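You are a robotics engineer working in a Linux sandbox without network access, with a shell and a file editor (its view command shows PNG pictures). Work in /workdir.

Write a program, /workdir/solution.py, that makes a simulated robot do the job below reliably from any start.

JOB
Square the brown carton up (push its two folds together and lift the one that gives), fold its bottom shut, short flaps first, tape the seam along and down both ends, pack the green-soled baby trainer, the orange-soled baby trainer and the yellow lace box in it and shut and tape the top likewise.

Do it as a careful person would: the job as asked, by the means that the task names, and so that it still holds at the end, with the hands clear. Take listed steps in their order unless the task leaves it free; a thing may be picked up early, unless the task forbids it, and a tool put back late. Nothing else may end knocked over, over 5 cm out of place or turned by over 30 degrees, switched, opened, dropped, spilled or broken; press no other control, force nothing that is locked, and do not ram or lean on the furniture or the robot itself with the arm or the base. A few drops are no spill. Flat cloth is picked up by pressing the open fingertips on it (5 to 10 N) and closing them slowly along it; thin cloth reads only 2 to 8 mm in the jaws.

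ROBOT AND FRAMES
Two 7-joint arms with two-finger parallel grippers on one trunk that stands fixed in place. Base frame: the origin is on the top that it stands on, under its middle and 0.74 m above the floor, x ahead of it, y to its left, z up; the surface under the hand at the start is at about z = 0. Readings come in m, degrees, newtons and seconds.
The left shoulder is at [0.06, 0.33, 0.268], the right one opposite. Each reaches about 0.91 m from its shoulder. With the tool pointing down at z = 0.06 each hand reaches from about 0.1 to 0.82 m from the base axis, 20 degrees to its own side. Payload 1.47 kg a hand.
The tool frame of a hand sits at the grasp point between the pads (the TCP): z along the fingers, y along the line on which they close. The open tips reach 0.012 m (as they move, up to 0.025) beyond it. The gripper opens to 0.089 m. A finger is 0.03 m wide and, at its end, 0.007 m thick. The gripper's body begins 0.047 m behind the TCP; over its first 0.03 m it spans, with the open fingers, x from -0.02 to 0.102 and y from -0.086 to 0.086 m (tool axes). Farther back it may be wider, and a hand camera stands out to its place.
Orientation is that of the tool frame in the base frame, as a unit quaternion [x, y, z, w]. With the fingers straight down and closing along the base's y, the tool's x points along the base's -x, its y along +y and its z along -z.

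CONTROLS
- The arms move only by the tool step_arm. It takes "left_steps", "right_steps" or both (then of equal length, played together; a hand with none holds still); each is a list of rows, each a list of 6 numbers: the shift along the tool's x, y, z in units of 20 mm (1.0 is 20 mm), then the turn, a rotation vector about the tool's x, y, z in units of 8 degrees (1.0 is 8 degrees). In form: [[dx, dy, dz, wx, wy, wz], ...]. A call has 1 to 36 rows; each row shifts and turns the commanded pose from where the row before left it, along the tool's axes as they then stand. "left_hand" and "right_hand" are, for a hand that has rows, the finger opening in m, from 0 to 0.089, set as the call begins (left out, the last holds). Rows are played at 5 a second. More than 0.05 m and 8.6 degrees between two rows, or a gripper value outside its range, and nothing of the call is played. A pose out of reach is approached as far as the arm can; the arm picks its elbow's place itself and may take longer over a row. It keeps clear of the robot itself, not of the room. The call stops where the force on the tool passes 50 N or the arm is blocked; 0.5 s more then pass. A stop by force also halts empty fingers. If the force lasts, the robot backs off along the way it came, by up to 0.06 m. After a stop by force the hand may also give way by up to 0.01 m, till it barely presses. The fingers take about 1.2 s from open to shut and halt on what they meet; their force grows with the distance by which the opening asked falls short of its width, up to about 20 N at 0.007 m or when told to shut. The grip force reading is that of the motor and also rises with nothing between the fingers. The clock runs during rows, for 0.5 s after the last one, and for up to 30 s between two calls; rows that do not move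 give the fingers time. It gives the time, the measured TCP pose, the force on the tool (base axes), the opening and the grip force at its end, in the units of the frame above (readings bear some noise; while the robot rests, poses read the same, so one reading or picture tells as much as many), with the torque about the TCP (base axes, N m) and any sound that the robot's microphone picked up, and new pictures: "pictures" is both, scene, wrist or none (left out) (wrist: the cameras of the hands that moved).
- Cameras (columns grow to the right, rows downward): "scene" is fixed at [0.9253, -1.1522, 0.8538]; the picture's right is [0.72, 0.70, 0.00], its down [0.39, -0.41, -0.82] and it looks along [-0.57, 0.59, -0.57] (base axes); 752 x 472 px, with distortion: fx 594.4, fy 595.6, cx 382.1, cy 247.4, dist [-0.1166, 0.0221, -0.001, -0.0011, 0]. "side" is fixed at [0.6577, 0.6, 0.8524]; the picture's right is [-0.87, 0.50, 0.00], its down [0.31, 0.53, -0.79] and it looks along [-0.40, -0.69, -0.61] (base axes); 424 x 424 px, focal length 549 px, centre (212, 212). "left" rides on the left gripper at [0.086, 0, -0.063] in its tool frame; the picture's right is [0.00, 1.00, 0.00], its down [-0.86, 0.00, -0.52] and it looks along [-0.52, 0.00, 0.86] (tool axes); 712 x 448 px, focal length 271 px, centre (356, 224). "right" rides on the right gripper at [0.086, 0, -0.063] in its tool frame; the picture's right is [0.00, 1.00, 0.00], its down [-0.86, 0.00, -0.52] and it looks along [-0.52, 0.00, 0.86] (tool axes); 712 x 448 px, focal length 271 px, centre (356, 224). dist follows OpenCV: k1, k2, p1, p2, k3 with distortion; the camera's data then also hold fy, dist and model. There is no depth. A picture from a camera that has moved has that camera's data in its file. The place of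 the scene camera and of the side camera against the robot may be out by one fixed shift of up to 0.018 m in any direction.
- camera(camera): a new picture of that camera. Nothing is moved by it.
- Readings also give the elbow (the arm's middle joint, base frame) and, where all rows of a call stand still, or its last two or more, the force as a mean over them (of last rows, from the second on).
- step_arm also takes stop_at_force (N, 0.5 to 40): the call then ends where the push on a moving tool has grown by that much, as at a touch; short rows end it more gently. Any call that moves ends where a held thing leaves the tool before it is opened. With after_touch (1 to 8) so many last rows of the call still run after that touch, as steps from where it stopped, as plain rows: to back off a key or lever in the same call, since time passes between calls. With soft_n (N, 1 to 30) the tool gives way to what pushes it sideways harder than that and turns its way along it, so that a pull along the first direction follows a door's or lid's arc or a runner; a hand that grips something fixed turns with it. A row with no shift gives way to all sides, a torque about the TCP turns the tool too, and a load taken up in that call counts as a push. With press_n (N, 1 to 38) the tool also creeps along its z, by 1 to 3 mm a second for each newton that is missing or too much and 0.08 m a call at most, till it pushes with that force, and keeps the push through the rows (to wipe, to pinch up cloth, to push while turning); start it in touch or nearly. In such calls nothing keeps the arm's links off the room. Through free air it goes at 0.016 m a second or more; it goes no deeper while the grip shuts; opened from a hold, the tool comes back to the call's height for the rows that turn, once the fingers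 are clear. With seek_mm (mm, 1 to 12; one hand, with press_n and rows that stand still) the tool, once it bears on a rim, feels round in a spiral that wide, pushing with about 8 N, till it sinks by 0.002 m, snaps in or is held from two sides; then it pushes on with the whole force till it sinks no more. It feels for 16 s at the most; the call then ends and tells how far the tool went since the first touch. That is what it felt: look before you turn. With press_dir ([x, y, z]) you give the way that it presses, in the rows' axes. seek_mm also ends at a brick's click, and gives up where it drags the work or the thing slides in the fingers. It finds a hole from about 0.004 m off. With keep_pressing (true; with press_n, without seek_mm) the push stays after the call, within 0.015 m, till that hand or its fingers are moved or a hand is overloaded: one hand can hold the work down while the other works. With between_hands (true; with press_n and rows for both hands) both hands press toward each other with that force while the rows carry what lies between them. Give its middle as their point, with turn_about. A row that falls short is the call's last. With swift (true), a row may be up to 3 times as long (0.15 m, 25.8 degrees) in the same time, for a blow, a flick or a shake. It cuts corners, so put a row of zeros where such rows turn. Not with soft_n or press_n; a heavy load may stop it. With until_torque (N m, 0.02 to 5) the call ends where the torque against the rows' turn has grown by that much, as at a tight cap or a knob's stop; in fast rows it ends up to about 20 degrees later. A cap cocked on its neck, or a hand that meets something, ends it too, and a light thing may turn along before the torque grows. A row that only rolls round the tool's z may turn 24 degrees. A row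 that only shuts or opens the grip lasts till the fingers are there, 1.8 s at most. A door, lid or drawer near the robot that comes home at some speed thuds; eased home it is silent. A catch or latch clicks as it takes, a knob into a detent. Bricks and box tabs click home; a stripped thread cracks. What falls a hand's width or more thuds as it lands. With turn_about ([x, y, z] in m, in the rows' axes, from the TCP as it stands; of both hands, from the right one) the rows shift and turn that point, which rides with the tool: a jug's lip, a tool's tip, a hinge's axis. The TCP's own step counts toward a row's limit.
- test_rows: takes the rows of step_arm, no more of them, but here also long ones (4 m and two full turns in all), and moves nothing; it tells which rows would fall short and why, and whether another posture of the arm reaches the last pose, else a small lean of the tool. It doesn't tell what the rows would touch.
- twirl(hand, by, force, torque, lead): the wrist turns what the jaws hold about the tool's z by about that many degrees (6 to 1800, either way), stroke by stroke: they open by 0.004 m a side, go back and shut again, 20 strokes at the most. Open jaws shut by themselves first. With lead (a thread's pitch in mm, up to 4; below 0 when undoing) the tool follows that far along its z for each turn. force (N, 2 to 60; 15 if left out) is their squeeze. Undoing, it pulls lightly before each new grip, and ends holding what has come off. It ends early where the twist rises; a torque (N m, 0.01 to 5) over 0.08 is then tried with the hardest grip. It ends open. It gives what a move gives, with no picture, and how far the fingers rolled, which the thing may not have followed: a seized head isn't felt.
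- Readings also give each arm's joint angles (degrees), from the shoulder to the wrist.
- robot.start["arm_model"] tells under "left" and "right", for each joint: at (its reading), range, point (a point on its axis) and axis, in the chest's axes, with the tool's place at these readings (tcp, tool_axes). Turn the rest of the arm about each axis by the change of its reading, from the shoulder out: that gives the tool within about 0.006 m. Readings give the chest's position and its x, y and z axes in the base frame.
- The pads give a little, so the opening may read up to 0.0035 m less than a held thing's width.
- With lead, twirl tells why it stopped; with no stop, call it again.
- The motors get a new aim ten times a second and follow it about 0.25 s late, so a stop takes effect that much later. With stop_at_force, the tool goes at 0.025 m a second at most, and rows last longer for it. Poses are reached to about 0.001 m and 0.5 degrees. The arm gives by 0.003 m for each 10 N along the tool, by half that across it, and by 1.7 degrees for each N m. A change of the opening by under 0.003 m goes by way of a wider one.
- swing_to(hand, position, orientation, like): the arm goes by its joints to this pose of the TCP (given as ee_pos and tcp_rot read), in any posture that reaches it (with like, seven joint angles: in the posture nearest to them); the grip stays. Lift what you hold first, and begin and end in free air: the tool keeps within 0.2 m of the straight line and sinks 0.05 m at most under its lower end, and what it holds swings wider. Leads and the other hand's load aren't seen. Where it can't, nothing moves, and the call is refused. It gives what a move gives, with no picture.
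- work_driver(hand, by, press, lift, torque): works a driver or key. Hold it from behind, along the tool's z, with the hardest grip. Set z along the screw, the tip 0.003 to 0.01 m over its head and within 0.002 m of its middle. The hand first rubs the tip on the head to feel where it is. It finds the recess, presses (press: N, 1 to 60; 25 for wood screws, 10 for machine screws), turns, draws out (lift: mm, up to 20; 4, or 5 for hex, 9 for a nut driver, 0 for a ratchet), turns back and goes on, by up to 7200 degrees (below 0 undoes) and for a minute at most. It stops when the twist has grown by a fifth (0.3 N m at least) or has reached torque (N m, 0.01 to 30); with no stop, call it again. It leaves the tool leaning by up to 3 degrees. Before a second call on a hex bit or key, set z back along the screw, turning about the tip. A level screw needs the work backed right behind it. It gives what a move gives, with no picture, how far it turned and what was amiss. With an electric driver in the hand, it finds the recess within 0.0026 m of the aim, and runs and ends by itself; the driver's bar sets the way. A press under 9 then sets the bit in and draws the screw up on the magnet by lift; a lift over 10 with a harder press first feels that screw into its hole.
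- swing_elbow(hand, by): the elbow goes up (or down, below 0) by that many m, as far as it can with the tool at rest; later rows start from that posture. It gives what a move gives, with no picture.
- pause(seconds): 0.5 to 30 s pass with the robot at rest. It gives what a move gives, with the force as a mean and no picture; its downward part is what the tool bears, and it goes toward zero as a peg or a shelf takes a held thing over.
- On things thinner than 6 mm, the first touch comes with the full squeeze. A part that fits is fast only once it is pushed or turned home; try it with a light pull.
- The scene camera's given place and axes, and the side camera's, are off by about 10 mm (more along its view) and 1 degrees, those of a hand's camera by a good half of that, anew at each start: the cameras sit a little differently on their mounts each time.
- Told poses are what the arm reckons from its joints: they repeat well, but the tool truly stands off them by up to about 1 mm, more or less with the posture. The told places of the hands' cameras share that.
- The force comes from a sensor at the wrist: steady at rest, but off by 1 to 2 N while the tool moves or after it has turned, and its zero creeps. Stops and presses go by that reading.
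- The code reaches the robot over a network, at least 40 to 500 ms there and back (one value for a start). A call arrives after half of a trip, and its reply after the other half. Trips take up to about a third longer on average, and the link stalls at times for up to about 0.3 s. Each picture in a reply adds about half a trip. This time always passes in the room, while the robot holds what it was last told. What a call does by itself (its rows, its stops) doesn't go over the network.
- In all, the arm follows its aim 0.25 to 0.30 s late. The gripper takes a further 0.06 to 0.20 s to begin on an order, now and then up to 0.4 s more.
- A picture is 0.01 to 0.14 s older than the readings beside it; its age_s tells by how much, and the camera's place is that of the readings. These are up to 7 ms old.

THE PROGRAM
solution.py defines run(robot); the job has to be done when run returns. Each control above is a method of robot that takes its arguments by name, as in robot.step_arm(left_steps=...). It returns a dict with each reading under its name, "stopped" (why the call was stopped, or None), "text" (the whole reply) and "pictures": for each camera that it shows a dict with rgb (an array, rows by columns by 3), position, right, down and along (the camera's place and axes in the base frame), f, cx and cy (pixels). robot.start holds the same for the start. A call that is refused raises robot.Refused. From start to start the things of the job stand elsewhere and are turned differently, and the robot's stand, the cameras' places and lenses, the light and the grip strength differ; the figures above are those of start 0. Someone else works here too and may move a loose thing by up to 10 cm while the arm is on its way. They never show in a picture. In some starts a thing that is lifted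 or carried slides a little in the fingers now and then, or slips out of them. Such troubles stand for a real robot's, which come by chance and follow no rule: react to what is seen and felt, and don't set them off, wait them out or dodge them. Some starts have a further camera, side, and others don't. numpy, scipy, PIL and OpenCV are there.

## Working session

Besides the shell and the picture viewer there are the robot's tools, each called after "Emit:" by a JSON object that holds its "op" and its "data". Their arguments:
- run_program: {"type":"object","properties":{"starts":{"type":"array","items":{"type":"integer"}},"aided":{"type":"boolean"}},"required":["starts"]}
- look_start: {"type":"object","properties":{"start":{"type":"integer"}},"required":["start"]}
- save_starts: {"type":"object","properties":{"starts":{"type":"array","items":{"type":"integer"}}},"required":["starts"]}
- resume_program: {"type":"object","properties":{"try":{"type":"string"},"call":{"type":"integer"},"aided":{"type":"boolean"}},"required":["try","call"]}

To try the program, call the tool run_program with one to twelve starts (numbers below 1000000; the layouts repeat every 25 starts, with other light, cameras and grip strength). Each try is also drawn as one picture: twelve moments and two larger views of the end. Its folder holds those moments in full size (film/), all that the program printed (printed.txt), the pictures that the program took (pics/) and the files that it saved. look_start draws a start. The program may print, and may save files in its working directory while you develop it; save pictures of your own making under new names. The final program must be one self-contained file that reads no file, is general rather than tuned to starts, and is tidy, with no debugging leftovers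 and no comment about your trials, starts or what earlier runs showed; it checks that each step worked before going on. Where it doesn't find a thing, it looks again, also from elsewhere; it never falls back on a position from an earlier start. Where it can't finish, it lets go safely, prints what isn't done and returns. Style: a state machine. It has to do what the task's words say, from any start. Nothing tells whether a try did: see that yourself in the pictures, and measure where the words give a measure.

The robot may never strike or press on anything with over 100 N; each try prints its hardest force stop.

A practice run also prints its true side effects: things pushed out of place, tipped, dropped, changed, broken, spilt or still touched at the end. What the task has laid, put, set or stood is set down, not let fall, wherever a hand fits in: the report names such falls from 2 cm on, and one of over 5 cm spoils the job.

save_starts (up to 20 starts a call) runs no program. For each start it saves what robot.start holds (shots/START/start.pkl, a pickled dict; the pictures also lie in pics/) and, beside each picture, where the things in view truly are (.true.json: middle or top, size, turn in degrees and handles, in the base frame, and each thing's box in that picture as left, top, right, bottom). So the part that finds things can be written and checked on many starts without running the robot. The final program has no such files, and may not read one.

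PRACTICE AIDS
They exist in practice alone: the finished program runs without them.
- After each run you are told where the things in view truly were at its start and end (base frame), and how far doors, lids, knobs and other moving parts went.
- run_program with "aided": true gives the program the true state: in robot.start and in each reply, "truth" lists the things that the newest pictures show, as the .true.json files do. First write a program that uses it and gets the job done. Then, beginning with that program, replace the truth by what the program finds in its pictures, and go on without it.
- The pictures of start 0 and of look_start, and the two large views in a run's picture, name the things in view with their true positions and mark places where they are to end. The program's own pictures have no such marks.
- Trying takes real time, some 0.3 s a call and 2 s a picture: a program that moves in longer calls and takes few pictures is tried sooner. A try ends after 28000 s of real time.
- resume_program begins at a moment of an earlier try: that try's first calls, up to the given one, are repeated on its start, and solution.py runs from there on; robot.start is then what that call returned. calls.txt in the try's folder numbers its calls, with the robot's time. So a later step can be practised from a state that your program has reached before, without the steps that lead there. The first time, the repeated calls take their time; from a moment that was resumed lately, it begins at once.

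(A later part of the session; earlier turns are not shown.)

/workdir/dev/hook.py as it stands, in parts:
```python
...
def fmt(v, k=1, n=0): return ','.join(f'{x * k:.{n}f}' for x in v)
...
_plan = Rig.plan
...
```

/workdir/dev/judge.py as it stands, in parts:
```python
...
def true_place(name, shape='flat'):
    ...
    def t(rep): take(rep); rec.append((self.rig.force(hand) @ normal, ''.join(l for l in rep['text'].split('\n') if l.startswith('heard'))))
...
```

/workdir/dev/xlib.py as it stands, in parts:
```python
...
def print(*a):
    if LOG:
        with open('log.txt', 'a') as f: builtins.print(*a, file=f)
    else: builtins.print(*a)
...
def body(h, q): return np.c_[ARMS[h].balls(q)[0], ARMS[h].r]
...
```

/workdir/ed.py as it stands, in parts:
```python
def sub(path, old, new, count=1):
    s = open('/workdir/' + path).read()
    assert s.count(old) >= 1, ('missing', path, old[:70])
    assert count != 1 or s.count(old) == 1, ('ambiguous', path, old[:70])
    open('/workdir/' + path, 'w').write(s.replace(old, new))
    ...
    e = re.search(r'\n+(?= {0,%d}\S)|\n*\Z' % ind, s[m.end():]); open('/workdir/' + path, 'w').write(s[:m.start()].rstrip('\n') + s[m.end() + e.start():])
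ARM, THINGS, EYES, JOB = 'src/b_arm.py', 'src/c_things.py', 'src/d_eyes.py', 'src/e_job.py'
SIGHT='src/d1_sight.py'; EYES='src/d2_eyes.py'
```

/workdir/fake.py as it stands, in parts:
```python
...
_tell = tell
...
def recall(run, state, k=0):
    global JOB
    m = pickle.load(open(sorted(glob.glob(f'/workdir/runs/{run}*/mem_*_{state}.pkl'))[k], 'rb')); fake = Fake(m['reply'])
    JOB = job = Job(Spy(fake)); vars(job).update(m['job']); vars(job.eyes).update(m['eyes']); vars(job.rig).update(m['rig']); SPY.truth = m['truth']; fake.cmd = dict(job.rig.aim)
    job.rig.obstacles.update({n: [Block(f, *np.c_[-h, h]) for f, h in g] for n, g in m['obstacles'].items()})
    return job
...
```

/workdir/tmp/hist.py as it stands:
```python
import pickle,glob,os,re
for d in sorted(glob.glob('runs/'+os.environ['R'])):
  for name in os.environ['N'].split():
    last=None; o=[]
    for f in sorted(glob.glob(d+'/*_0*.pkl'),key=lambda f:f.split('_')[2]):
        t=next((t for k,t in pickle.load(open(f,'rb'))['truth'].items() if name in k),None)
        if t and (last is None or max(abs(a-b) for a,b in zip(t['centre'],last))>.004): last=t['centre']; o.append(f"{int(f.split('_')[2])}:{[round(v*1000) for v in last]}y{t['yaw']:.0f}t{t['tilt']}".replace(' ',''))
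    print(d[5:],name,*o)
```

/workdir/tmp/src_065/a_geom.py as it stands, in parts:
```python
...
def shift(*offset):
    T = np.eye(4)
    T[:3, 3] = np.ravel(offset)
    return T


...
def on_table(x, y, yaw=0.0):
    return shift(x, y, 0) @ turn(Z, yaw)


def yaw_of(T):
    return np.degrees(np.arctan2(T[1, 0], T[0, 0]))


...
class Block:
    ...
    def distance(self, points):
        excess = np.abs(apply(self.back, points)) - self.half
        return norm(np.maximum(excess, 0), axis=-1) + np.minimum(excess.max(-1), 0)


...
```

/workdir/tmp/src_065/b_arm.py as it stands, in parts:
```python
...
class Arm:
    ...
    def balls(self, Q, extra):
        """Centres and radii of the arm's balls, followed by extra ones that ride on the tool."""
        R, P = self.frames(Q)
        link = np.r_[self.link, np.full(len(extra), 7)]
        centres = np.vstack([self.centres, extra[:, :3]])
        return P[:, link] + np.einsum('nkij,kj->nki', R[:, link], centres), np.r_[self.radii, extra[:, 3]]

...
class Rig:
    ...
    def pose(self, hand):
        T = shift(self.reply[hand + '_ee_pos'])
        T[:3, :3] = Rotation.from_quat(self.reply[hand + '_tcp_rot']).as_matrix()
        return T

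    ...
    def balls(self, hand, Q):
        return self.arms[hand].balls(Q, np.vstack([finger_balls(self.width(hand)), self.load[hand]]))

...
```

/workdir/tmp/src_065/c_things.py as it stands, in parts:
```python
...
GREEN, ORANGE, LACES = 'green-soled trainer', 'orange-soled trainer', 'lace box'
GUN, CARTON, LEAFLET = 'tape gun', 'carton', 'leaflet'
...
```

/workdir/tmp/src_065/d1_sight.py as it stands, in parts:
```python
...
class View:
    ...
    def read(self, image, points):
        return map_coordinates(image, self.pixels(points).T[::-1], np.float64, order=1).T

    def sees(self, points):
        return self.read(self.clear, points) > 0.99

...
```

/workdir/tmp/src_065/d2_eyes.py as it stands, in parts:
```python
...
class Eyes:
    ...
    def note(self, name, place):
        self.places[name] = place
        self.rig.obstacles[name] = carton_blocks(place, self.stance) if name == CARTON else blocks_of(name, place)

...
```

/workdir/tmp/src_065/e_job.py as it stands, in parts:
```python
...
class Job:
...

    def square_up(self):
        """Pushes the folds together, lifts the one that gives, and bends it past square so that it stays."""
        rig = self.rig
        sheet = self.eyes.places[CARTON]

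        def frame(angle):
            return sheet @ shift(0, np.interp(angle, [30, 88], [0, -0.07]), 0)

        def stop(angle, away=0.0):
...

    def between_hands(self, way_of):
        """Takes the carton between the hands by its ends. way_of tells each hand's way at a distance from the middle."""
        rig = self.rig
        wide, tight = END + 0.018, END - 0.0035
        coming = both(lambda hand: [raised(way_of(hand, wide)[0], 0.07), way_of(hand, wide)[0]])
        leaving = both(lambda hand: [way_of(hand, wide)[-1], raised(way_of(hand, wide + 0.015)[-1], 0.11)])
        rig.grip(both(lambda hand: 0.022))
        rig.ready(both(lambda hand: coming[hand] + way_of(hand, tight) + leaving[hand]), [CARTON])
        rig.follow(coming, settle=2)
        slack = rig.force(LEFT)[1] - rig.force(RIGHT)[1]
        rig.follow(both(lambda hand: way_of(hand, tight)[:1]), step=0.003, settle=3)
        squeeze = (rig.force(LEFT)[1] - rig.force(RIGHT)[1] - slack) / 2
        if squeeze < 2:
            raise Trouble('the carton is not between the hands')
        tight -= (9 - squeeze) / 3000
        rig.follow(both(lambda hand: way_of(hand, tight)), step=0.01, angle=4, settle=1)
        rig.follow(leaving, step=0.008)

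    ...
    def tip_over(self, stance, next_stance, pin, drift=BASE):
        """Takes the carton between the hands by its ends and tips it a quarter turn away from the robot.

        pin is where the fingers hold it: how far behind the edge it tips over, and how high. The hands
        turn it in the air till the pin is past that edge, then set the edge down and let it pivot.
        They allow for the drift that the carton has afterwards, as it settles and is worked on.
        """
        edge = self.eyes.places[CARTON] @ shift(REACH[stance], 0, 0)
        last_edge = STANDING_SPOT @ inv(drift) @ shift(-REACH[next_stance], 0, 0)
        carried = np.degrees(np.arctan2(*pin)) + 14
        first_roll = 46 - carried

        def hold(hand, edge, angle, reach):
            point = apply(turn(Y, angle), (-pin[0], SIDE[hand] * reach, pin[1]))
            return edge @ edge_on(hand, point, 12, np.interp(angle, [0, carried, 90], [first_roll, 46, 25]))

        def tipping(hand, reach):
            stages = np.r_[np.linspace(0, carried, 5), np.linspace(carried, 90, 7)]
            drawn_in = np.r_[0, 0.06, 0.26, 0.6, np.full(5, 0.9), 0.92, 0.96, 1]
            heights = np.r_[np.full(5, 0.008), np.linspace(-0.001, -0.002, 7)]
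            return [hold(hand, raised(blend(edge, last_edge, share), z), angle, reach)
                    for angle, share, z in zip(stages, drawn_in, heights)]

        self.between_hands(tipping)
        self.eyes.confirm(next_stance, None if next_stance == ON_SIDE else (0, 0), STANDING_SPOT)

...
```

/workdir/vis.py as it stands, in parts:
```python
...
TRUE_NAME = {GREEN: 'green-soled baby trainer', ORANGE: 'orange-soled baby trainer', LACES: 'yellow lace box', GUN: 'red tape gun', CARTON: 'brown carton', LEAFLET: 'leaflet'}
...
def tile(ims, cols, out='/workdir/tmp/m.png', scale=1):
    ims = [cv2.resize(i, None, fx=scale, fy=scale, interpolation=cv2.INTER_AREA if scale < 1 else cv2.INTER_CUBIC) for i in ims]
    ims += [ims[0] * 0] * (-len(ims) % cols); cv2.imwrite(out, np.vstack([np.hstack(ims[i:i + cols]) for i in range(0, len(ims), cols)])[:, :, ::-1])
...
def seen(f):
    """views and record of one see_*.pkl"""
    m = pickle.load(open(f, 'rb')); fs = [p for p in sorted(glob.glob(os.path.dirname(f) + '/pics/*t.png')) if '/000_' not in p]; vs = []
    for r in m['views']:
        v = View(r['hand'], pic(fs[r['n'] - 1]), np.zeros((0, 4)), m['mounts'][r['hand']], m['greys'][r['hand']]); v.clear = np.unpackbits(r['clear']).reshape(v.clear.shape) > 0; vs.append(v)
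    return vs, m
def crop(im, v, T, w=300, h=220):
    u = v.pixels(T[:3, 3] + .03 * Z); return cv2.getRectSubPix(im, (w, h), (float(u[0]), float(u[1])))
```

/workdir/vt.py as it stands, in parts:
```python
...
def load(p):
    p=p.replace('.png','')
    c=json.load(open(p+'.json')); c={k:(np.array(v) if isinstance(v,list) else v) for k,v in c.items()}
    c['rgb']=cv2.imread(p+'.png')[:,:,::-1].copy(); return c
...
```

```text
truly, at the start (base frame, m): brown carton middle [0.126, -0.095, 0.002], turned -90.0 degrees; green-soled baby trainer middle [0.183, 0.231, 0.029], turned 141.0 degrees; brown carton inside top [0.086, -0.095, 0.079], turned -90.0 degrees; orange-soled baby trainer middle [0.206, 0.11, 0.029], turned -86.0 degrees; yellow lace box middle [0.0, 0.184, 0.013], turned -150.0 degrees; notebook middle [0.501, 0.295, 0.007], turned -10.0 degrees; leaflet middle [0.485, -0.17, 0.133], turned -90.0 degrees; brown carton left top flap middle [0.206, -0.06, 0.008], turned to 0.0 degrees (shut 90.0, open 0.0); brown carton front top flap middle [0.21, -0.095, 0.002], turned to 0.0 degrees (shut 90.0, open 0.0); brown carton back top flap middle [0.21, -0.245, 0.011], turned to 0.0 degrees (shut 90.0, open 0.0); brown carton right top flap middle [0.206, -0.28, 0.004], turned to -0.0 degrees (shut 90.0, open 0.0); brown carton left wall middle [0.126, -0.06, 0.008], turned to 2.0 degrees (shut 90.0, open 0.0); brown carton back wall middle [0.126, -0.245, 0.011], turned to 178.0 degrees (shut 90.0, open 0.0); brown carton right wall middle [0.126, -0.28, 0.004], turned to 2.0 degrees (shut 90.0, open 0.0)
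truly, at the end (base frame, m): brown carton middle [0.35, -0.028, 0.047], turned -88.0 degrees; green-soled baby trainer middle [0.282, -0.062, 0.036], turned -177.0 degrees; brown carton inside top [0.273, -0.03, 0.008], turned -88.0 degrees; orange-soled baby trainer middle [0.223, -0.013, 0.035], turned -174.0 degrees; yellow lace box middle [0.326, 0.029, 0.02], turned -88.0 degrees; brown carton left top flap middle [0.272, 0.04, 0.089], turned to 90.0 degrees (shut 90.0, open 0.0); brown carton right top flap middle [0.275, -0.107, 0.089], turned to 90.0 degrees (shut 90.0, open 0.0); brown carton back top flap middle [0.235, -0.038, 0.093], turned to 90.2 degrees (shut 90.0, open 0.0); brown carton front top flap middle [0.312, -0.029, 0.093], turned to 90.3 degrees (shut 90.0, open 0.0); brown carton left wall middle [0.269, 0.078, 0.047], turned to 87.7 degrees (shut 90.0, open 0.0); brown carton right wall middle [0.277, -0.145, 0.047], turned to 87.7 degrees (shut 90.0, open 0.0); brown carton back wall middle [0.197, -0.039, 0.047], turned to 92.3 degrees (shut 90.0, open 0.0); leaflet middle [0.485, -0.17, 0.133], turned -90.0 degrees; brown carton left bottom flap middle [0.272, 0.04, 0.005], turned to 89.7 degrees (shut 90.0, open 0.0); brown carton back bottom flap middle [0.235, -0.038, 0.002], turned to 90.0 degrees (shut 90.0, open 0.0); brown carton front bottom flap middle [0.312, -0.029, 0.002], turned to 90.0 degrees (shut 90.0, open 0.0)
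truly, parts that move: brown carton left top flap turns from 90 (shut) to 0 (open) degrees: 0 at the start, 0 to 107.4 on the way, 90 at the end; brown carton front top flap turns from 90 (shut) to 0 (open) degrees: 0 at the start, -1.5 to 90.8 on the way, 90.3 at the end; brown carton back top flap turns from 90 (shut) to 0 (open) degrees: 0 at the start, 0 to 90.3 on the way, 90.2 at the end; brown carton right top flap turns from 90 (shut) to 0 (open) degrees: -0 at the start, -1.5 to 111 on the way, 90 at the end; brown carton left wall turns from 90 (shut) to 0 (open) degrees: 2 at the start, 2 to 135 on the way, 87.7 at the end; brown carton back wall turns from 90 (shut) to 0 (open) degrees: 178 at the start, 45 to 178 on the way, 92.3 at the end; brown carton right wall turns from 90 (shut) to 0 (open) degrees: 2 at the start, 2 to 135 on the way, 87.7 at the end; brown carton back bottom flap turns from 90 (shut) to 0 (open) degrees: 0 at the start, 0 to 90.3 on the way, 90 at the end

start 21: the program ran to its end; ended at 1370 s after 708 calls; force stops 0; side effects: none; picture: runs/065_start21/film.png
truly, at the start (base frame, m): brown carton middle [0.126, -0.095, 0.002], turned -90.0 degrees; green-soled baby trainer middle [0.184, 0.246, 0.029], turned 25.0 degrees; brown carton inside top [0.086, -0.095, 0.079], turned -90.0 degrees; orange-soled baby trainer middle [0.236, 0.103, 0.029], turned 112.0 degrees; yellow lace box middle [0.063, 0.218, 0.013], turned 109.0 degrees; leaflet middle [0.485, -0.17, 0.133], turned -90.0 degrees; notebook middle [0.501, 0.295, 0.007], turned -10.0 degrees; brown carton left top flap middle [0.206, -0.06, 0.008], turned to 0.0 degrees (shut 90.0, open 0.0); brown carton front top flap middle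 [0.21, -0.095, 0.002], turned to 0.0 degrees (shut 90.0, open 0.0); brown carton back top flap middle [0.21, -0.245, 0.011], turned to 0.0 degrees (shut 90.0, open 0.0); brown carton left wall middle [0.126, -0.06, 0.008], turned to 2.0 degrees (shut 90.0, open 0.0); brown carton back wall middle [0.126, -0.245, 0.011], turned to 178.0 degrees (shut 90.0, open 0.0); brown carton left bottom flap middle [0.046, -0.06, 0.008], turned to 0.0 degrees (shut 90.0, open 0.0)
truly, at the end (base frame, m): brown carton middle [0.351, -0.032, 0.047], turned -90.0 degrees; green-soled baby trainer middle [0.311, 0.31, 0.029], turned 92.0 degrees; brown carton inside top [0.274, -0.032, 0.008], turned -90.0 degrees; orange-soled baby trainer middle [0.325, 0.218, 0.019], turned 164.0 degrees; yellow lace box middle [0.329, 0.025, 0.02], turned 90.0 degrees; brown carton back top flap middle [0.198, -0.039, 0.131], turned to 1.2 degrees (shut 90.0, open 0.0); brown carton right top flap middle [0.274, -0.148, 0.127], turned to -0.8 degrees (shut 90.0, open 0.0); brown carton back wall middle [0.197, -0.039, 0.047], turned to 92.6 degrees (shut 90.0, open 0.0); brown carton right wall middle [0.274, -0.147, 0.047], turned to 87.4 degrees (shut 90.0, open 0.0); brown carton front top flap middle [0.351, -0.032, 0.131], turned to -0.6 degrees (shut 90.0, open 0.0); brown carton left top flap middle [0.274, 0.076, 0.127], turned to 1.2 degrees (shut 90.0, open 0.0); brown carton right bottom flap middle [0.272, -0.109, 0.006], turned to 89.8 degrees (shut 90.0, open 0.0); brown carton back bottom flap middle [0.235, -0.039, 0.002], turned to 90.0 degrees (shut 90.0, open 0.0); notebook middle [0.501, 0.295, 0.007], turned -10.0 degrees; brown carton left wall middle [0.274, 0.076,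 0.047], turned to 87.4 degrees (shut 90.0, open 0.0); brown carton front bottom flap middle [0.312, -0.032, 0.002], turned to 90.1 degrees (shut 90.0, open 0.0)
truly, parts that move: brown carton left top flap turns from 90 (shut) to 0 (open) degrees: 0 at the start, 0 to 1.5 on the way, 1.2 at the end; brown carton front top flap turns from 90 (shut) to 0 (open) degrees: 0 at the start, -1 to 1.3 on the way, -0.6 at the end; brown carton back top flap turns from 90 (shut) to 0 (open) degrees: 0 at the start, 0 to 4.5 on the way, 1.2 at the end; brown carton left wall turns from 90 (shut) to 0 (open) degrees: 2 at the start, 2 to 135 on the way, 87.4 at the end; brown carton back wall turns from 90 (shut) to 0 (open) degrees: 178 at the start, 45 to 178 on the way, 92.6 at the end; brown carton left bottom flap turns from 90 (shut) to 0 (open) degrees: 0 at the start, 0 to 150.2 on the way, 89.8 at the end; brown carton front bottom flap turns from 90 (shut) to 0 (open) degrees: 0 at the start, 0 to 90.3 on the way, 90.1 at the end; brown carton back bottom flap turns from 90 (shut) to 0 (open) degrees: 0 at the start, 0 to 90.3 on the way, 90 at the end
square_up: the work is out of reach for the left and right arm
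lay_on_side: the carton is still inverted
pack: the left arm was stopped on its way
look_again: the orange-soled trainer is nowhere to be seen
look_again: the orange-soled trainer is nowhere to be seen
look_again: the orange-soled trainer is nowhere to be seen
look_again: the orange-soled trainer is nowhere to be seen
look_again: the orange-soled trainer is nowhere to be seen
look_again: the orange-soled trainer is nowhere to be seen
Not done: pack the orange-soled trainer, pack the green-soled trainer, shut and tape its top

start 22: the program ran to its end; ended at 1409 s after 691 calls; force stops 0; side effects: none; picture: runs/065_start22/film.png
truly, at the start (base frame, m): brown carton middle [0.15, -0.134, 0.002], turned -94.0 degrees; green-soled baby trainer middle [0.168, 0.215, 0.029], turned -85.0 degrees; brown carton inside top [0.11, -0.131, 0.079], turned -94.0 degrees; orange-soled baby trainer middle [0.161, 0.111, 0.029], turned -85.0 degrees; yellow lace box middle [-0.003, 0.214, 0.013], turned -99.0 degrees; leaflet middle [0.499, -0.09, 0.133], turned -87.0 degrees; notebook middle [0.501, 0.295, 0.007], turned -10.0 degrees; brown carton left top flap middle [0.232, -0.104, 0.008], turned to 0.0 degrees (shut 90.0, open 0.0); brown carton front top flap middle [0.233, -0.14, 0.002], turned to 0.0 degrees (shut 90.0, open 0.0); brown carton back top flap middle [0.223, -0.289, 0.011], turned to 0.0 degrees (shut 90.0, open 0.0); brown carton left wall middle [0.152, -0.099, 0.008], turned to 2.0 degrees (shut 90.0, open 0.0); brown carton back wall middle [0.139, -0.283, 0.011], turned to 178.0 degrees (shut 90.0, open 0.0); brown carton left bottom flap middle [0.072, -0.093, 0.008], turned to 0.0 degrees (shut 90.0, open 0.0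); brown carton front bottom flap middle [0.066, -0.128, 0.002], turned to 0.0 degrees (shut 90.0, open 0.0)
truly, at the end (base frame, m): brown carton middle [0.348, -0.031, 0.047], turned -91.0 degrees; brown carton inside top [0.271, -0.03, 0.008], turned -91.0 degrees; orange-soled baby trainer middle [0.224, 0.0, 0.036], turned 176.0 degrees; yellow lace box middle [0.327, 0.025, 0.02], turned -91.0 degrees; brown carton left top flap middle [0.274, 0.041, 0.089], turned to 90.0 degrees (shut 90.0, open 0.0); brown carton right top flap middle [0.269, -0.107, 0.089], turned to 90.0 degrees (shut 90.0, open 0.0); brown carton back top flap middle [0.232, -0.035, 0.093], turned to 90.2 degrees (shut 90.0, open 0.0); brown carton front top flap middle [0.31, -0.031, 0.093], turned to 90.3 degrees (shut 90.0, open 0.0); brown carton left wall middle [0.273, 0.079, 0.047], turned to 87.7 degrees (shut 90.0, open 0.0); brown carton right wall middle [0.269, -0.145, 0.047], turned to 87.7 degrees (shut 90.0, open 0.0); brown carton back wall middle [0.194, -0.035, 0.047], turned to 92.3 degrees (shut 90.0, open 0.0); brown carton left bottom flap middle [0.274, 0.041, 0.005], turned to 89.7 degrees (shut 90.0, open 0.0); leaflet middle [0.499, -0.09, 0.133], turned -87.0 degrees; brown carton back bottom flap middle [0.232, -0.035, 0.002], turned to 90.0 degrees (shut 90.0, open 0.0); brown carton front bottom flap middle [0.31, -0.031, 0.002], turned to 90.0 degrees (shut 90.0, open 0.0)
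truly, parts that move: brown carton left top flap turns from 90 (shut) to 0 (open) degrees: 0 at the start, -0.5 to 108.3 on the way, 90 at the end; brown carton front top flap turns from 90 (shut) to 0 (open) degrees: 0 at the start, -1.2 to 90.8 on the way, 90.3 at the end; brown carton back top flap turns from 90 (shut) to 0 (open) degrees: 0 at the start, 0 to 90.3 on the way, 90.2 at the end; brown carton left wall turns from 90 (shut) to 0 (open) degrees: 2 at the start, 2 to 135 on the way, 87.7 at the end; brown carton back wall turns from 90 (shut) to 0 (open) degrees: 178 at the start, 45 to 178 on the way, 92.3 at the end; brown carton left bottom flap turns from 90 (shut) to 0 (open) degrees: 0 at the start, 0 to 152.5 on the way, 89.7 at the end; brown carton front bottom flap turns from 90 (shut) to 0 (open) degrees: 0 at the start, 0 to 90.3 on the way, 90 at the end; brown carton back bottom flap turns from 90 (shut) to 0 (open) degrees: 0 at the start, 0 to 90.3 on the way, 90 at the end
clear_bench: the lace box is not where it was

start 23: the program ran to its end; ended at 1434 s after 754 calls; force stops 0; side effects: none; picture: runs/065_start23/film.png
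truly, at the start (base frame, m): brown carton middle [0.126, -0.095, 0.002], turned -90.0 degrees; green-soled baby trainer middle [0.265, 0.221, 0.029], turned 146.0 degrees; brown carton inside top [0.086, -0.095, 0.079], turned -90.0 degrees; orange-soled baby trainer middle [0.225, 0.076, 0.029], turned 65.0 degrees; yellow lace box middle [0.001, 0.141, 0.013], turned 175.0 degrees; leaflet middle [0.485, -0.17, 0.133], turned -90.0 degrees; notebook middle [0.501, 0.295, 0.007], turned -10.0 degrees; brown carton back top flap middle [0.21, -0.245, 0.011], turned to 0.0 degrees (shut 90.0, open 0.0); brown carton front top flap middle [0.21, -0.095, 0.002], turned to 0.0 degrees (shut 90.0, open 0.0); brown carton left top flap middle [0.206, -0.06, 0.008], turned to 0.0 degrees (shut 90.0, open 0.0); brown carton back wall middle [0.126, -0.245, 0.011], turned to 178.0 degrees (shut 90.0, open 0.0); brown carton left wall middle [0.126, -0.06, 0.008], turned to 2.0 degrees (shut 90.0, open 0.0)
truly, at the end (base frame, m): brown carton middle [0.341, -0.033, 0.047], turned -91.0 degrees; green-soled baby trainer middle [0.341, 0.369, 0.029], turned 90.0 degrees; brown carton inside top [0.264, -0.032, 0.008], turned -91.0 degrees; orange-soled baby trainer middle [0.383, 0.145, 0.02], turned 90.0 degrees; yellow lace box middle [0.319, 0.024, 0.02], turned 89.0 degrees; brown carton left top flap middle [0.265, 0.076, 0.127], turned to 0.9 degrees (shut 90.0, open 0.0); brown carton front top flap middle [0.34, -0.033, 0.131], turned to 0.3 degrees (shut 90.0, open 0.0); brown carton left wall middle [0.265, 0.076, 0.047], turned to 87.4 degrees (shut 90.0, open 0.0); brown carton back top flap middle [0.188, -0.038, 0.131], turned to 1.1 degrees (shut 90.0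, open 0.0); brown carton right top flap middle [0.263, -0.148, 0.127], turned to -1.1 degrees (shut 90.0, open 0.0); brown carton left bottom flap middle [0.266, 0.038, 0.006], turned to 89.9 degrees (shut 90.0, open 0.0); notebook middle [0.501, 0.295, 0.007], turned -10.0 degrees; brown carton front bottom flap middle [0.302, -0.033, 0.002], turned to 90.2 degrees (shut 90.0, open 0.0); brown carton back wall middle [0.187, -0.038, 0.047], turned to 92.6 degrees (shut 90.0, open 0.0); brown carton back bottom flap middle [0.225, -0.039, 0.002], turned to 90.1 degrees (shut 90.0, open 0.0); leaflet middle [0.485, -0.17, 0.133], turned -90.0 degrees
truly, parts that move: brown carton back top flap turns from 90 (shut) to 0 (open) degrees: 0 at the start, -0.4 to 1.9 on the way, 1.1 at the end; brown carton front top flap turns from 90 (shut) to 0 (open) degrees: 0 at the start, -0.9 to 1.4 on the way, 0.3 at the end; brown carton left top flap turns from 90 (shut) to 0 (open) degrees: 0 at the start, 0 to 1 on the way, 0.9 at the end; brown carton back wall turns from 90 (shut) to 0 (open) degrees: 178 at the start, 45 to 178 on the way, 92.6 at the end; brown carton left wall turns from 90 (shut) to 0 (open) degrees: 2 at the start, 2 to 135 on the way, 87.4 at the end; brown carton left bottom flap turns from 90 (shut) to 0 (open) degrees: 0 at the start, 0 to 149.5 on the way, 89.9 at the end; brown carton front bottom flap turns from 90 (shut) to 0 (open) degrees: 0 at the start, 0 to 90.3 on the way, 90.2 at the end; brown carton back bottom flap turns from 90 (shut) to 0 (open) degrees: 0 at the start, 0 to 90.3 on the way, 90.1 at the end
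clear_bench: the green-soled trainer is not where it was
pack: the left arm was stopped on its way
pack: the orange-soled trainer is not where it was
pack: the orange-soled trainer is not where it was
look_again: the orange-soled trainer is nowhere to be seen
look_again: the orange-soled trainer is nowhere to be seen
pack: the orange-soled trainer is not where it was
pack: the orange-soled trainer is not where it was
look_again: the orange-soled trainer is nowhere to be seen
pack: the orange-soled trainer is not where it was
Not done: pack the orange-soled trainer, pack the green-soled trainer, shut and tape its top

start 24: the program ran to its end; ended at 1262 s after 660 calls; force stops 0; side effects: none; picture: runs/065_start24/film.png
truly, at the start (base frame, m): brown carton middle [0.126, -0.145, 0.002], turned -90.0 degrees; green-soled baby trainer middle [0.196, 0.211, 0.029], turned -169.0 degrees; brown carton inside top [0.086, -0.145, 0.079], turned -90.0 degrees; orange-soled baby trainer middle [0.206, 0.06, 0.029], turned -86.0 degrees; yellow lace box middle [0.029, 0.116, 0.013], turned -2.0 degrees; leaflet middle [0.485, -0.22, 0.133], turned -90.0 degrees; notebook middle [0.501, 0.245, 0.007], turned -10.0 degrees; brown carton back top flap middle [0.21, -0.295, 0.011], turned to 0.0 degrees (shut 90.0, open 0.0); brown carton front top flap middle [0.21, -0.145, 0.002], turned to 0.0 degrees (shut 90.0, open 0.0); brown carton left top flap middle [0.206, -0.11, 0.008], turned to 0.0 degrees (shut 90.0, open 0.0); brown carton back wall middle [0.126, -0.295, 0.011], turned to 178.0 degrees (shut 90.0, open 0.0)
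truly, at the end (base frame, m): brown carton middle [0.348, -0.031, 0.047], turned -91.0 degrees; green-soled baby trainer middle [0.277, -0.062, 0.036], turned 180.0 degrees; brown carton inside top [0.271, -0.031, 0.008], turned -91.0 degrees; orange-soled baby trainer middle [0.222, -0.01, 0.035], turned -177.0 degrees; yellow lace box middle [0.326, 0.023, 0.02], turned -91.0 degrees; brown carton left top flap middle [0.273, 0.04, 0.089], turned to 90.0 degrees (shut 90.0, open 0.0); brown carton right top flap middle [0.269, -0.107, 0.089], turned to 90.0 degrees (shut 90.0, open 0.0); brown carton back top flap middle [0.232, -0.036, 0.093], turned to 90.3 degrees (shut 90.0, open 0.0); brown carton front top flap middle [0.31, -0.031, 0.093], turned to 90.3 degrees (shut 90.0, open 0.0); brown carton left wall middle [0.272, 0.078, 0.047], turned to 87.7 degrees (shut 90.0, open 0.0); brown carton right wall middle [0.27, -0.145, 0.047], turned to 87.7 degrees (shut 90.0, open 0.0); brown carton back wall middle [0.194, -0.036, 0.047], turned to 92.3 degrees (shut 90.0, open 0.0); leaflet middle [0.485, -0.22, 0.133], turned -90.0 degrees; brown carton left bottom flap middle [0.273, 0.04, 0.005], turned to 89.7 degrees (shut 90.0, open 0.0); brown carton back bottom flap middle [0.232, -0.036, 0.002], turned to 90.0 degrees (shut 90.0, open 0.0); brown carton front bottom flap middle [0.31, -0.031, 0.002], turned to 90.0 degrees (shut 90.0, open 0.0)
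truly, parts that move: brown carton back top flap turns from 90 (shut) to 0 (open) degrees: 0 at the start, 0 to 90.3 on the way, 90.3 at the end; brown carton front top flap turns from 90 (shut) to 0 (open) degrees: 0 at the start, -1.2 to 90.8 on the way, 90.3 at the end; brown carton left top flap turns from 90 (shut) to 0 (open) degrees: 0 at the start, 0 to 107.3 on the way, 90 at the end; brown carton back wall turns from 90 (shut) to 0 (open) degrees: 178 at the start, 45 to 178 on the way, 92.3 at the end; brown carton back bottom flap turns from 90 (shut) to 0 (open) degrees: 0 at the start, 0 to 90.4 on the way, 90 at the end; brown carton left wall turns from 90 (shut) to 0 (open) degrees: 2 at the start, 2 to 135 on the way, 87.7 at the end; brown carton left bottom flap turns from 90 (shut) to 0 (open) degrees: 0 at the start, 0 to 153 on the way, 89.7 at the end; brown carton front bottom flap turns from 90 (shut) to 0 (open) degrees: 0 at the start, 0 to 90.3 on the way, 90 at the end
lay_on_side: the carton is still inverted

start 18: the program ran to its end; ended at 1305 s after 615 calls; force stops 0; side effects: none; picture: runs/065_start18/film.png
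truly, at the start (base frame, m): brown carton middle [0.18, -0.201, 0.002], turned -95.0 degrees; green-soled baby trainer middle [0.204, 0.16, 0.029], turned -74.0 degrees; brown carton inside top [0.14, -0.198, 0.079], turned -95.0 degrees; orange-soled baby trainer middle [0.15, -0.013, 0.029], turned 103.0 degrees; yellow lace box middle [0.061, 0.132, 0.013], turned 169.0 degrees; leaflet middle [0.46, -0.304, 0.133], turned -96.0 degrees; brown carton left top flap middle [0.262, -0.173, 0.008], turned to 0.0 degrees (shut 90.0, open 0.0); notebook middle [0.501, 0.195, 0.007], turned -10.0 degrees; brown carton front top flap middle [0.263, -0.208, 0.002], turned to 0.0 degrees (shut 90.0, open 0.0); brown carton left wall middle [0.183, -0.166, 0.008], turned to 2.0 degrees (shut 90.0, open 0.0); pen pot middle [0.501, -0.735, 0.049], turned -90.0 degrees; red tape gun middle [0.135, -0.555, 0.029], turned -2.0 degrees; brown carton back top flap middle [0.251, -0.357, 0.011], turned to 0.0 degrees (shut 90.0, open 0.0); brown carton left bottom flap middle [0.103, -0.16, 0.008], turned to 0.0 degrees (shut 90.0, open 0.0); brown carton back wall middle [0.167, -0.351, 0.011], turned to 178.0 degrees (shut 90.0, open 0.0)
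truly, at the end (base frame, m): brown carton middle [0.348, -0.031, 0.047], turned -91.0 degrees; green-soled baby trainer middle [0.28, -0.058, 0.036], turned 179.0 degrees; orange-soled baby trainer middle [0.223, -0.008, 0.035], turned -178.0 degrees; brown carton left top flap middle [0.275, 0.041, 0.089], turned to 90.0 degrees (shut 90.0, open 0.0); brown carton right top flap middle [0.268, -0.106, 0.089], turned to 90.0 degrees (shut 90.0, open 0.0); brown carton back top flap middle [0.233, -0.034, 0.093], turned to 90.3 degrees (shut 90.0, open 0.0); brown carton front top flap middle [0.31, -0.03, 0.093], turned to 90.3 degrees (shut 90.0, open 0.0); brown carton right wall middle [0.269, -0.144, 0.047], turned to 87.7 degrees (shut 90.0, open 0.0); brown carton left wall middle [0.274, 0.079, 0.047], turned to 87.7 degrees (shut 90.0, open 0.0); brown carton back wall middle [0.195, -0.033, 0.047], turned to 92.3 degrees (shut 90.0, open 0.0); brown carton left bottom flap middle [0.275, 0.041, 0.005], turned to 89.7 degrees (shut 90.0, open 0.0); leaflet middle [0.46, -0.304, 0.133], turned -96.0 degrees; brown carton back bottom flap middle [0.233, -0.034, 0.002], turned to 90.0 degrees (shut 90.0, open 0.0); brown carton front bottom flap middle [0.31, -0.03, 0.002], turned to 90.0 degrees (shut 90.0, open 0.0); notebook middle [0.501, 0.195, 0.007], turned -10.0 degrees
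truly, parts that move: brown carton left top flap turns from 90 (shut) to 0 (open) degrees: 0 at the start, 0 to 107.3 on the way, 90 at the end; brown carton front top flap turns from 90 (shut) to 0 (open) degrees: 0 at the start, -1.1 to 90.8 on the way, 90.3 at the end; brown carton left wall turns from 90 (shut) to 0 (open) degrees: 2 at the start, 2 to 135 on the way, 87.7 at the end; brown carton back top flap turns from 90 (shut) to 0 (open) degrees: 0 at the start, 0 to 90.3 on the way, 90.3 at the end; brown carton left bottom flap turns from 90 (shut) to 0 (open) degrees: 0 at the start, 0 to 149.2 on the way, 89.7 at the end; brown carton back wall turns from 90 (shut) to 0 (open) degrees: 178 at the start, 45 to 178 on the way, 92.3 at the end; brown carton back bottom flap turns from 90 (shut) to 0 (open) degrees: 0 at the start, 0 to 90.3 on the way, 90 at the end; brown carton front bottom flap turns from 90 (shut) to 0 (open) degrees: 0 at the start, 0 to 90.3 on the way, 90 at the end
```

```bash
cd /workdir
for s in 8 21 24; do awk '/^== /{on=($2=="lay_on_side")} on' runs/065_start$s/log.txt | grep -v plan | tail -n +3 | head -7 | cut -c1-130; done; S="8 21 23" N=6 W=175 H=head ./lg "held thing left.*|HELD" | grep -v "w89\|w2[0-9] |" | sed 's/the commanded.*//'
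```

```text
  368 st l 266,117,165 F 1,-0,1 w22 | r 276,-186,165 F -0,1,0 w22 | 
  369 st l 267,99,164 F -0,12,4 w22 | r 275,-167,165 F 1,-11,2 w22 | 
  370 st l 334,98,92 F 1,7,6 w22 | r 334,-168,93 F -1,-8,6 w23 | 
  371 st l 333,132,200 F 1,-0,1 w22 | r 333,-202,200 F -0,0,-0 w22 | 
  374 st l 255,100,369 F 1,0,1 w89 | r 255,-170,370 F -0,0,-0 w89 | 
    SEE carton on its side 300,-35 -0 s0.89 q0.51 e 41,-1,0 -2 
EXC ['lay_on_side', 'tip_over', 'confirm'] the carton is still inverted
  392 st l 266,121,166 F 0,-0,0 w22 | r 278,-182,165 F 2,0,1 w22 | 
  393 st l 267,103,165 F -1,10,3 w22 | r 278,-163,165 F 2,-11,2 w22 | 
  394 st l 334,97,92 F -0,7,4 w22 | r 334,-169,92 F 2,-9,6 w23 | 
  395 st l 334,132,200 F -0,0,-0 w22 | r 333,-202,200 F 1,-0,0 w21 | 
  398 st l 255,99,370 F -0,-0,-0 w89 | r 255,-170,370 F 2,0,0 w89 | 
    SEE carton on its side 300,-34 -1 s0.90 q0.60 e 41,1,-0 -3 
EXC ['lay_on_side', 'tip_over', 'confirm'] the carton is still inverted
  328 st l 272,116,165 F -0,0,-0 w22 | r 270,-187,165 F 0,0,0 w22 | 
  329 st l 272,98,165 F 0,12,3 w22 | r 270,-168,165 F 0,-12,3 w22 | 
  330 st l 334,98,91 F 0,6,3 w22 | r 334,-169,91 F -0,-6,4 w22 | 
  331 st l 334,132,201 F 0,-1,-0 w22 | r 333,-202,200 F 0,0,0 w22 | 
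  334 st l 255,99,369 F 0,-0,-0 w89 | r 255,-169,369 F -0,0,0 w89 | 
    SEE carton on its side 200,-32 -1 s0.87 q0.54 e 31,-2,-1 -4 
EXC ['lay_on_side', 'tip_over', 'confirm'] the carton is still inverted
# runs/065_start8
  83 sw r 298,194,145 F 0,0,0 w0 |  stopped (right hand): the held thing left the tool; 
  502 sw l 392,152,243 F 3,-3,-3 w0 |  stopped (left hand): the held thing left the tool; 
    HELD green pick 2,-4,-11 w47.7
    HELD green lower 2,-5,-11 w47.7
# runs/065_start21
    HELD q0.72 pivot 0.2 roller 12,-0,-7 e -5,-2,5 w21.9
    HELD q0.71 pivot 0.1 roller 18,0,-7 e -5,-1,6 w21.9
    HELD orang pick 28,-7,-99 w38.1
  509 sw l 304,221,144 F 0,0,-0 w0 |  stopped (left hand): the held thing left the tool; 
# runs/065_start23
  305 st l 274,-92,204 F -1,0,-0 w88 |  stopped in row 3 (left hand): the held thing left the tool; 
  434 sw l 403,9,386 F 0,0,0 w0 |  heard: thud stopped (left hand): the held thing left the tool; 
```

```bash
cd /workdir && python3 - <<'EOF'
from ed import *
sub(JOB,"carried = np.degrees(np.arctan2(*pin)) + 14","carried = np.degrees(np.arctan2(*pin)) + 17")
sub(JOB,"heights = np.r_[np.full(5, 0.008), np.linspace(-0.001, -0.002, 7)]","heights = np.r_[0.015, np.full(4, 0.022), np.linspace(-0.001, -0.002, 7)]")
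sub(JOB,"tight -= (9 - squeeze) / 3000","tight -= (11 - squeeze) / 3000")
from vis import *
ims=[]
for run,n,pat in (('065_start21',ORANGE,'orang'),('065_start23',ORANGE,'orang'),('065_start8',GREEN,'green'),('060_start8',ORANGE,'orang')):
    fs=[f for f in sorted(glob.glob(f'runs/{run}/see_*_{pat}.pkl')) if pickle.load(open(f,'rb'))['truth'][TRUE_NAME[n]]['tilt']>30]
    vs,m=seen(fs[0]); t=m['truth'][TRUE_NAME[n]]; print(fs[0],len(fs),{k:v for k,v in t.items() if k in('centre','yaw','tilt','size')})
    T=shift(t['centre'][0],t['centre'][1],0)
    vs=sorted([v for v in vs if v.sees(np.array([t['centre']]))[0]],key=lambda v:norm(v.pose[:3,3]-t['centre']))[:3]
    ims+=[crop(v.rgb,v,T,140,110) for v in vs]
tile(ims,6,scale=1.6)
EOF
R="059_start[18]*" N="gun" python3 - < tmp/hist.py | awk '{print $1,$(NF-1),$NF}'
```

```text
runs/065_start21/see_0530_orang.pkl 12 {'centre': [0.325, 0.218, 0.019], 'size': [0.053, 0.148, 0.058], 'yaw': 164.0, 'tilt': 110}
runs/065_start23/see_0455_orang.pkl 21 {'centre': [0.383, 0.145, 0.02], 'size': [0.053, 0.148, 0.058], 'yaw': 90.0, 'tilt': 106}
runs/065_start8/see_0523_green.pkl 10 {'centre': [0.345, 0.224, 0.019], 'size': [0.053, 0.148, 0.058], 'yaw': 141.0, 'tilt': 110}
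runs/060_start8/see_0117_orang.pkl 8 {'centre': [0.235, 0.23, 0.019], 'size': [0.053, 0.148, 0.058], 'yaw': -139.0, 'tilt': 110}
059_start10 gun 23:[160,-526,29]y10t0
059_start11 758:[267,142,200]y109t93 769:[267,139,226]y123t93
059_start12 gun 22:[277,-549,29]y-13t0
059_start13 592:[290,-314,121]y93t90 596:[457,-749,28]y-113t177
059_start16 568:[335,-498,238]y-162t92 573:[162,-528,29]y9t0
059_start8 506:[330,-549,238]y-166t96 507:[154,-640,29]y14t0
```

View /workdir/tmp/m.png

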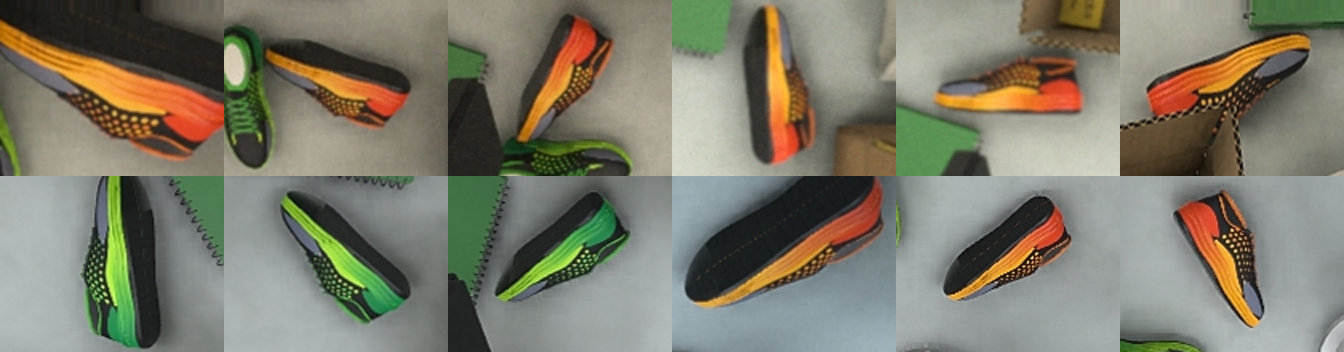

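```bash
cd /workdir
grep -A14 "HELD green lower" runs/065_start8/log.txt | cut -c1-130; grep -B5 "EXC.*square_up" runs/065_start21/log.txt | cut -c1-220
```

```text
    HELD green lower 2,-5,-11 w47.7
  669 st l 270,-46,65 F 0,-0,-1 w48 | 
  670 st l 270,-46,55 F 0,0,-1 w48 |  touch
  671 st l 271,-47,55 F 1,-0,0 w57 | 
  672 st l 270,-44,113 F 0,0,-3 w57 | 
  673 st l 270,-44,219 F -0,-0,-2 w57 | 
    see inside green- True s0.49 -1,-26,188 111
== pack t=1295 call 674
== fold_short_flaps t=1295 call 674
  677 st l 255,99,369 F 1,-1,-3 w84 | 
    SEE carton upright NO s0.46 q0.32 e 0,0,0  
EXC ['fold_short_flaps', 'centred_carton', 'carton'] the carton is not where it was
== back_off t=1308 call 679
== free_hands t=1308 call 679
== weigh_up t=1308 call 679
== place_sheet t=298 call 156
    see carton flat 234,-2 -2 s0.75 q0.85 e -2,-3,-0  
== square_up t=303 call 160
  161 st l 255,99,370 F 0,0,-0 w30 | 
    plan square_up inf
EXC ['square_up', 'ready'] the work is out of reach for the left and right arm
```

```bash
cd /workdir && grep -h "plan square_up" runs/065_start{4,6,10,21}/log.txt | cut -c1-170; grep -h "plan square_up" runs/065*/log.txt | awk '{printf "%s ",$3}'; echo; python3 - <<'EOF'
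exec(open('fake.py').read())
job=recall('065_start21','square_up'); rig=job.rig
class Stop(Exception): pass
def rd(ways,touching):
    global W; W=ways; raise Stop
rig.ready=rd; T0=job.eyes.places[CARTON]
def cost(T):
    job.eyes.note(CARTON,T)
    try: job.square_up()
    except Stop: pass
    return _plan(rig,W,[CARTON],limit=100)
c,tr=cost(T0); _tell(rig,W,[CARTON],c,tr)
for yaw in (-2.5,0,2.5):
    print(yaw,[[round(cost(on_table(x,y,yaw))[0],0).__float__() if 1 else 0 for y in (-.008,0,.008)] for x in (.224,.232,.24)])
EOF
```

```text
    plan square_up 8.2 mut 134 | l 125,51,-102,146,-123,-65,-110 o/r 93,21 lim 20 | r 110,-51,-73,152,140,-56,-105 o/r 94,55 lim 26
    plan square_up 15.9 mut 134 | l 126,58,-104,148,-119,-70,-110 o/r 90,6 lim 19 | r 97,30,-100,151,-136,-60,140 o/r 98,34 lim 25
    plan square_up 8.2 mut 134 | l 127,47,-102,146,-126,-61,-105 o/r 90,23 lim 19 | r 99,32,-103,153,-134,-61,140 o/r 95,55 lim 23
    plan square_up inf
    plan square_up 24.8 mut 134 | l 124,50,-102,145,-123,-64,-110 o/r 95,-4 lim 21 | r 110,-51,-73,152,140,-56,-105 o/r 93,55 lim 26
8.2 12.5 8.1 8.8 8.4 inf 24.8 8.2 8.4 8.2 8.2 15.9 9.0 
    plan  26.2 mut 134 | l 124,50,-102,145,-123,-64,-110 o/r 95,-5 lim 21 | r 110,-50,-72,152,140,-55,-105 o/r 93,55 lim 26
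-2.5 [[21.0, 29.0, 36.0], [21.0, 29.0, 37.0], [20.0, 29.0, 37.0]]
0 [[19.0, 25.0, 30.0], [22.0, 29.0, 37.0], [22.0, 29.0, 37.0]]
2.5 [[15.0, 19.0, 22.0], [19.0, 25.0, 30.0], [21.0, 28.0, 36.0]]
```

```bash
cd /workdir && cat > tmp/who.py <<'EOF'
def who(rig,tr,touching,n=3):
    o=[]
    for h,Q in tr.items():
        c,r=rig.balls(h,Q); a=rig.arms[h]
        for name,g in rig.obstacles.items():
            if name in touching: continue
            d=np.min([b.distance(c)-r for b in g],0)[:,:len(a.link)]; d[:,a.link==0]=9; i,j=np.unravel_index(d.argmin(),d.shape); o.append((round(d.min()*1e3),h[0],name[:6],f'link{a.link[j]} step{i}/{len(Q)} at {fmt(c[i,j],1e3)}'))
    print(sorted(o)[:n])
class Stop(Exception): pass
def ways_of(job,f):
    def rd(ways,touching=()):
        global W; W=ways; raise Stop
    job.rig.ready=rd
    try: f()
    except Stop: pass
    del job.rig.ready; return W
EOF
python3 - <<'EOF'
exec(open('fake.py').read()); exec(open('tmp/who.py').read())
for s in (21,6,11):
    job=recall(f'065_start{s}','square_up'); rig=job.rig
    W=ways_of(job,job.square_up); c,tr=_plan(rig,W,[CARTON],limit=100); who(rig,tr,[CARTON],2); print(fmt(job.eyes.places[LEAFLET][:2,3],1e3),yaw_of(job.eyes.places[LEAFLET]).round(),fmt(true_place(LEAFLET)[:2,3],1e3))
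EOF
grep -h "see leaflet" runs/065*/log.txt | awk '{printf "%s ",$3}' | cut -c1-600
```

```text
[(-5, 'l', 'orange', 'link7 step15/18 at 242,182,65'), (25, 'l', 'mast', 'link3 step8/18 at 4,91,438')]
392,-171 0.0 388,-170
[(6, 'l', 'orange', 'link7 step14/18 at 225,186,70'), (12, 'l', 'mast', 'link3 step8/18 at -22,78,406')]
360,-128 0.0 361,-175
[(10, 'l', 'orange', 'link7 step13/18 at 234,189,75'), (32, 'l', 'lace b', 'link7 step17/18 at 234,172,54')]
366,-209 0.0 368,-208
4,-3,-0 12,-1,1 4,-4,0 6,5,0 5,2,0 4,-1,0 9,4,0 7,5,0 4,-4,-0 4,-6,0 5,-2,0 4,1,-0 4,-2,0 3,-1,-0 5,1,1 5,3,1 2,-0,0 5,-3,0 3,8,-0 5,1,0 7,-0,-0 4,7,0 5,-8,-0 3,-1,0 4,3,0 6,-3,-0 4,15,0 7,-1,-0 7,0,1 12,38,1 10,50,1 3,-3,0 6,25,0 8,32,0 5,-2,-0 8,-3,0 7,-3,0 10,-5,0 6,-6,0 9,23,-2 8,35,-0 8,13,-0 12,25,-1 8,21,-1 13,43,-2 
```

```bash
cd /workdir && cat > tmp/sq.py <<'EOF'
exec(open('fake.py').read()); exec(open('tmp/who.py').read())
import re,textwrap
src=open('src/e_job.py').read(); body=textwrap.dedent(src[src.index('    def square_up'):src.index('    def between_hands')])
for v in ("[30, 88], [0, -0.07]","[30, 70], [0, -0.07]","[30, 75], [0, -0.085]","[25, 75], [0, -0.095]"):
    exec(body.replace("[30, 88], [0, -0.07]",v)); print(v)
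    for s in (21,6):
        job=recall(f'065_start{s}','square_up'); rig=job.rig
        W=ways_of(job,lambda:square_up(job)); c,tr=_plan(rig,W,[CARTON],limit=100); _tell(rig,W,[CARTON],c,tr)
EOF
python3 - < tmp/sq.py
```

```text
[30, 88], [0, -0.07]
    plan  26.2 mut 134 | l 124,50,-102,145,-123,-64,-110 o/r 95,-5 lim 21 | r 110,-50,-72,152,140,-55,-105 o/r 93,55 lim 26
    plan  15.9 mut 134 | l 126,58,-104,148,-119,-70,-110 o/r 90,6 lim 19 | r 97,30,-100,151,-136,-60,140 o/r 98,34 lim 25
[30, 70], [0, -0.07]
    plan  17.7 mut 134 | l 124,50,-102,145,-123,-64,-110 o/r 95,3 lim 21 | r 110,-50,-72,152,140,-55,-105 o/r 93,55 lim 26
    plan  10.2 mut 134 | l 128,50,-103,147,-124,-64,-105 o/r 88,15 lim 18 | r 97,30,-100,151,-136,-60,140 o/r 96,34 lim 24
[30, 75], [0, -0.085]
    plan  11.4 mut 134 | l 159,75,-112,161,65,83,85 o/r 70,10 lim 16 | r 110,-50,-72,152,140,-55,-105 o/r 92,55 lim 25
    plan  9.1 mut 134 | l 128,50,-103,147,-124,-64,-105 o/r 93,17 lim 20 | r 97,30,-100,151,-136,-60,140 o/r 96,34 lim 23
[25, 75], [0, -0.095]
    plan  8.7 mut 134 | l 159,75,-112,161,65,83,85 o/r 73,15 lim 16 | r 108,-46,-73,151,144,-53,-110 o/r 86,55 lim 25
    plan  8.2 mut 134 | l 129,44,-102,146,-128,-59,-100 o/r 95,21 lim 21 | r 97,30,-100,151,-136,-60,140 o/r 92,34 lim 23
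```

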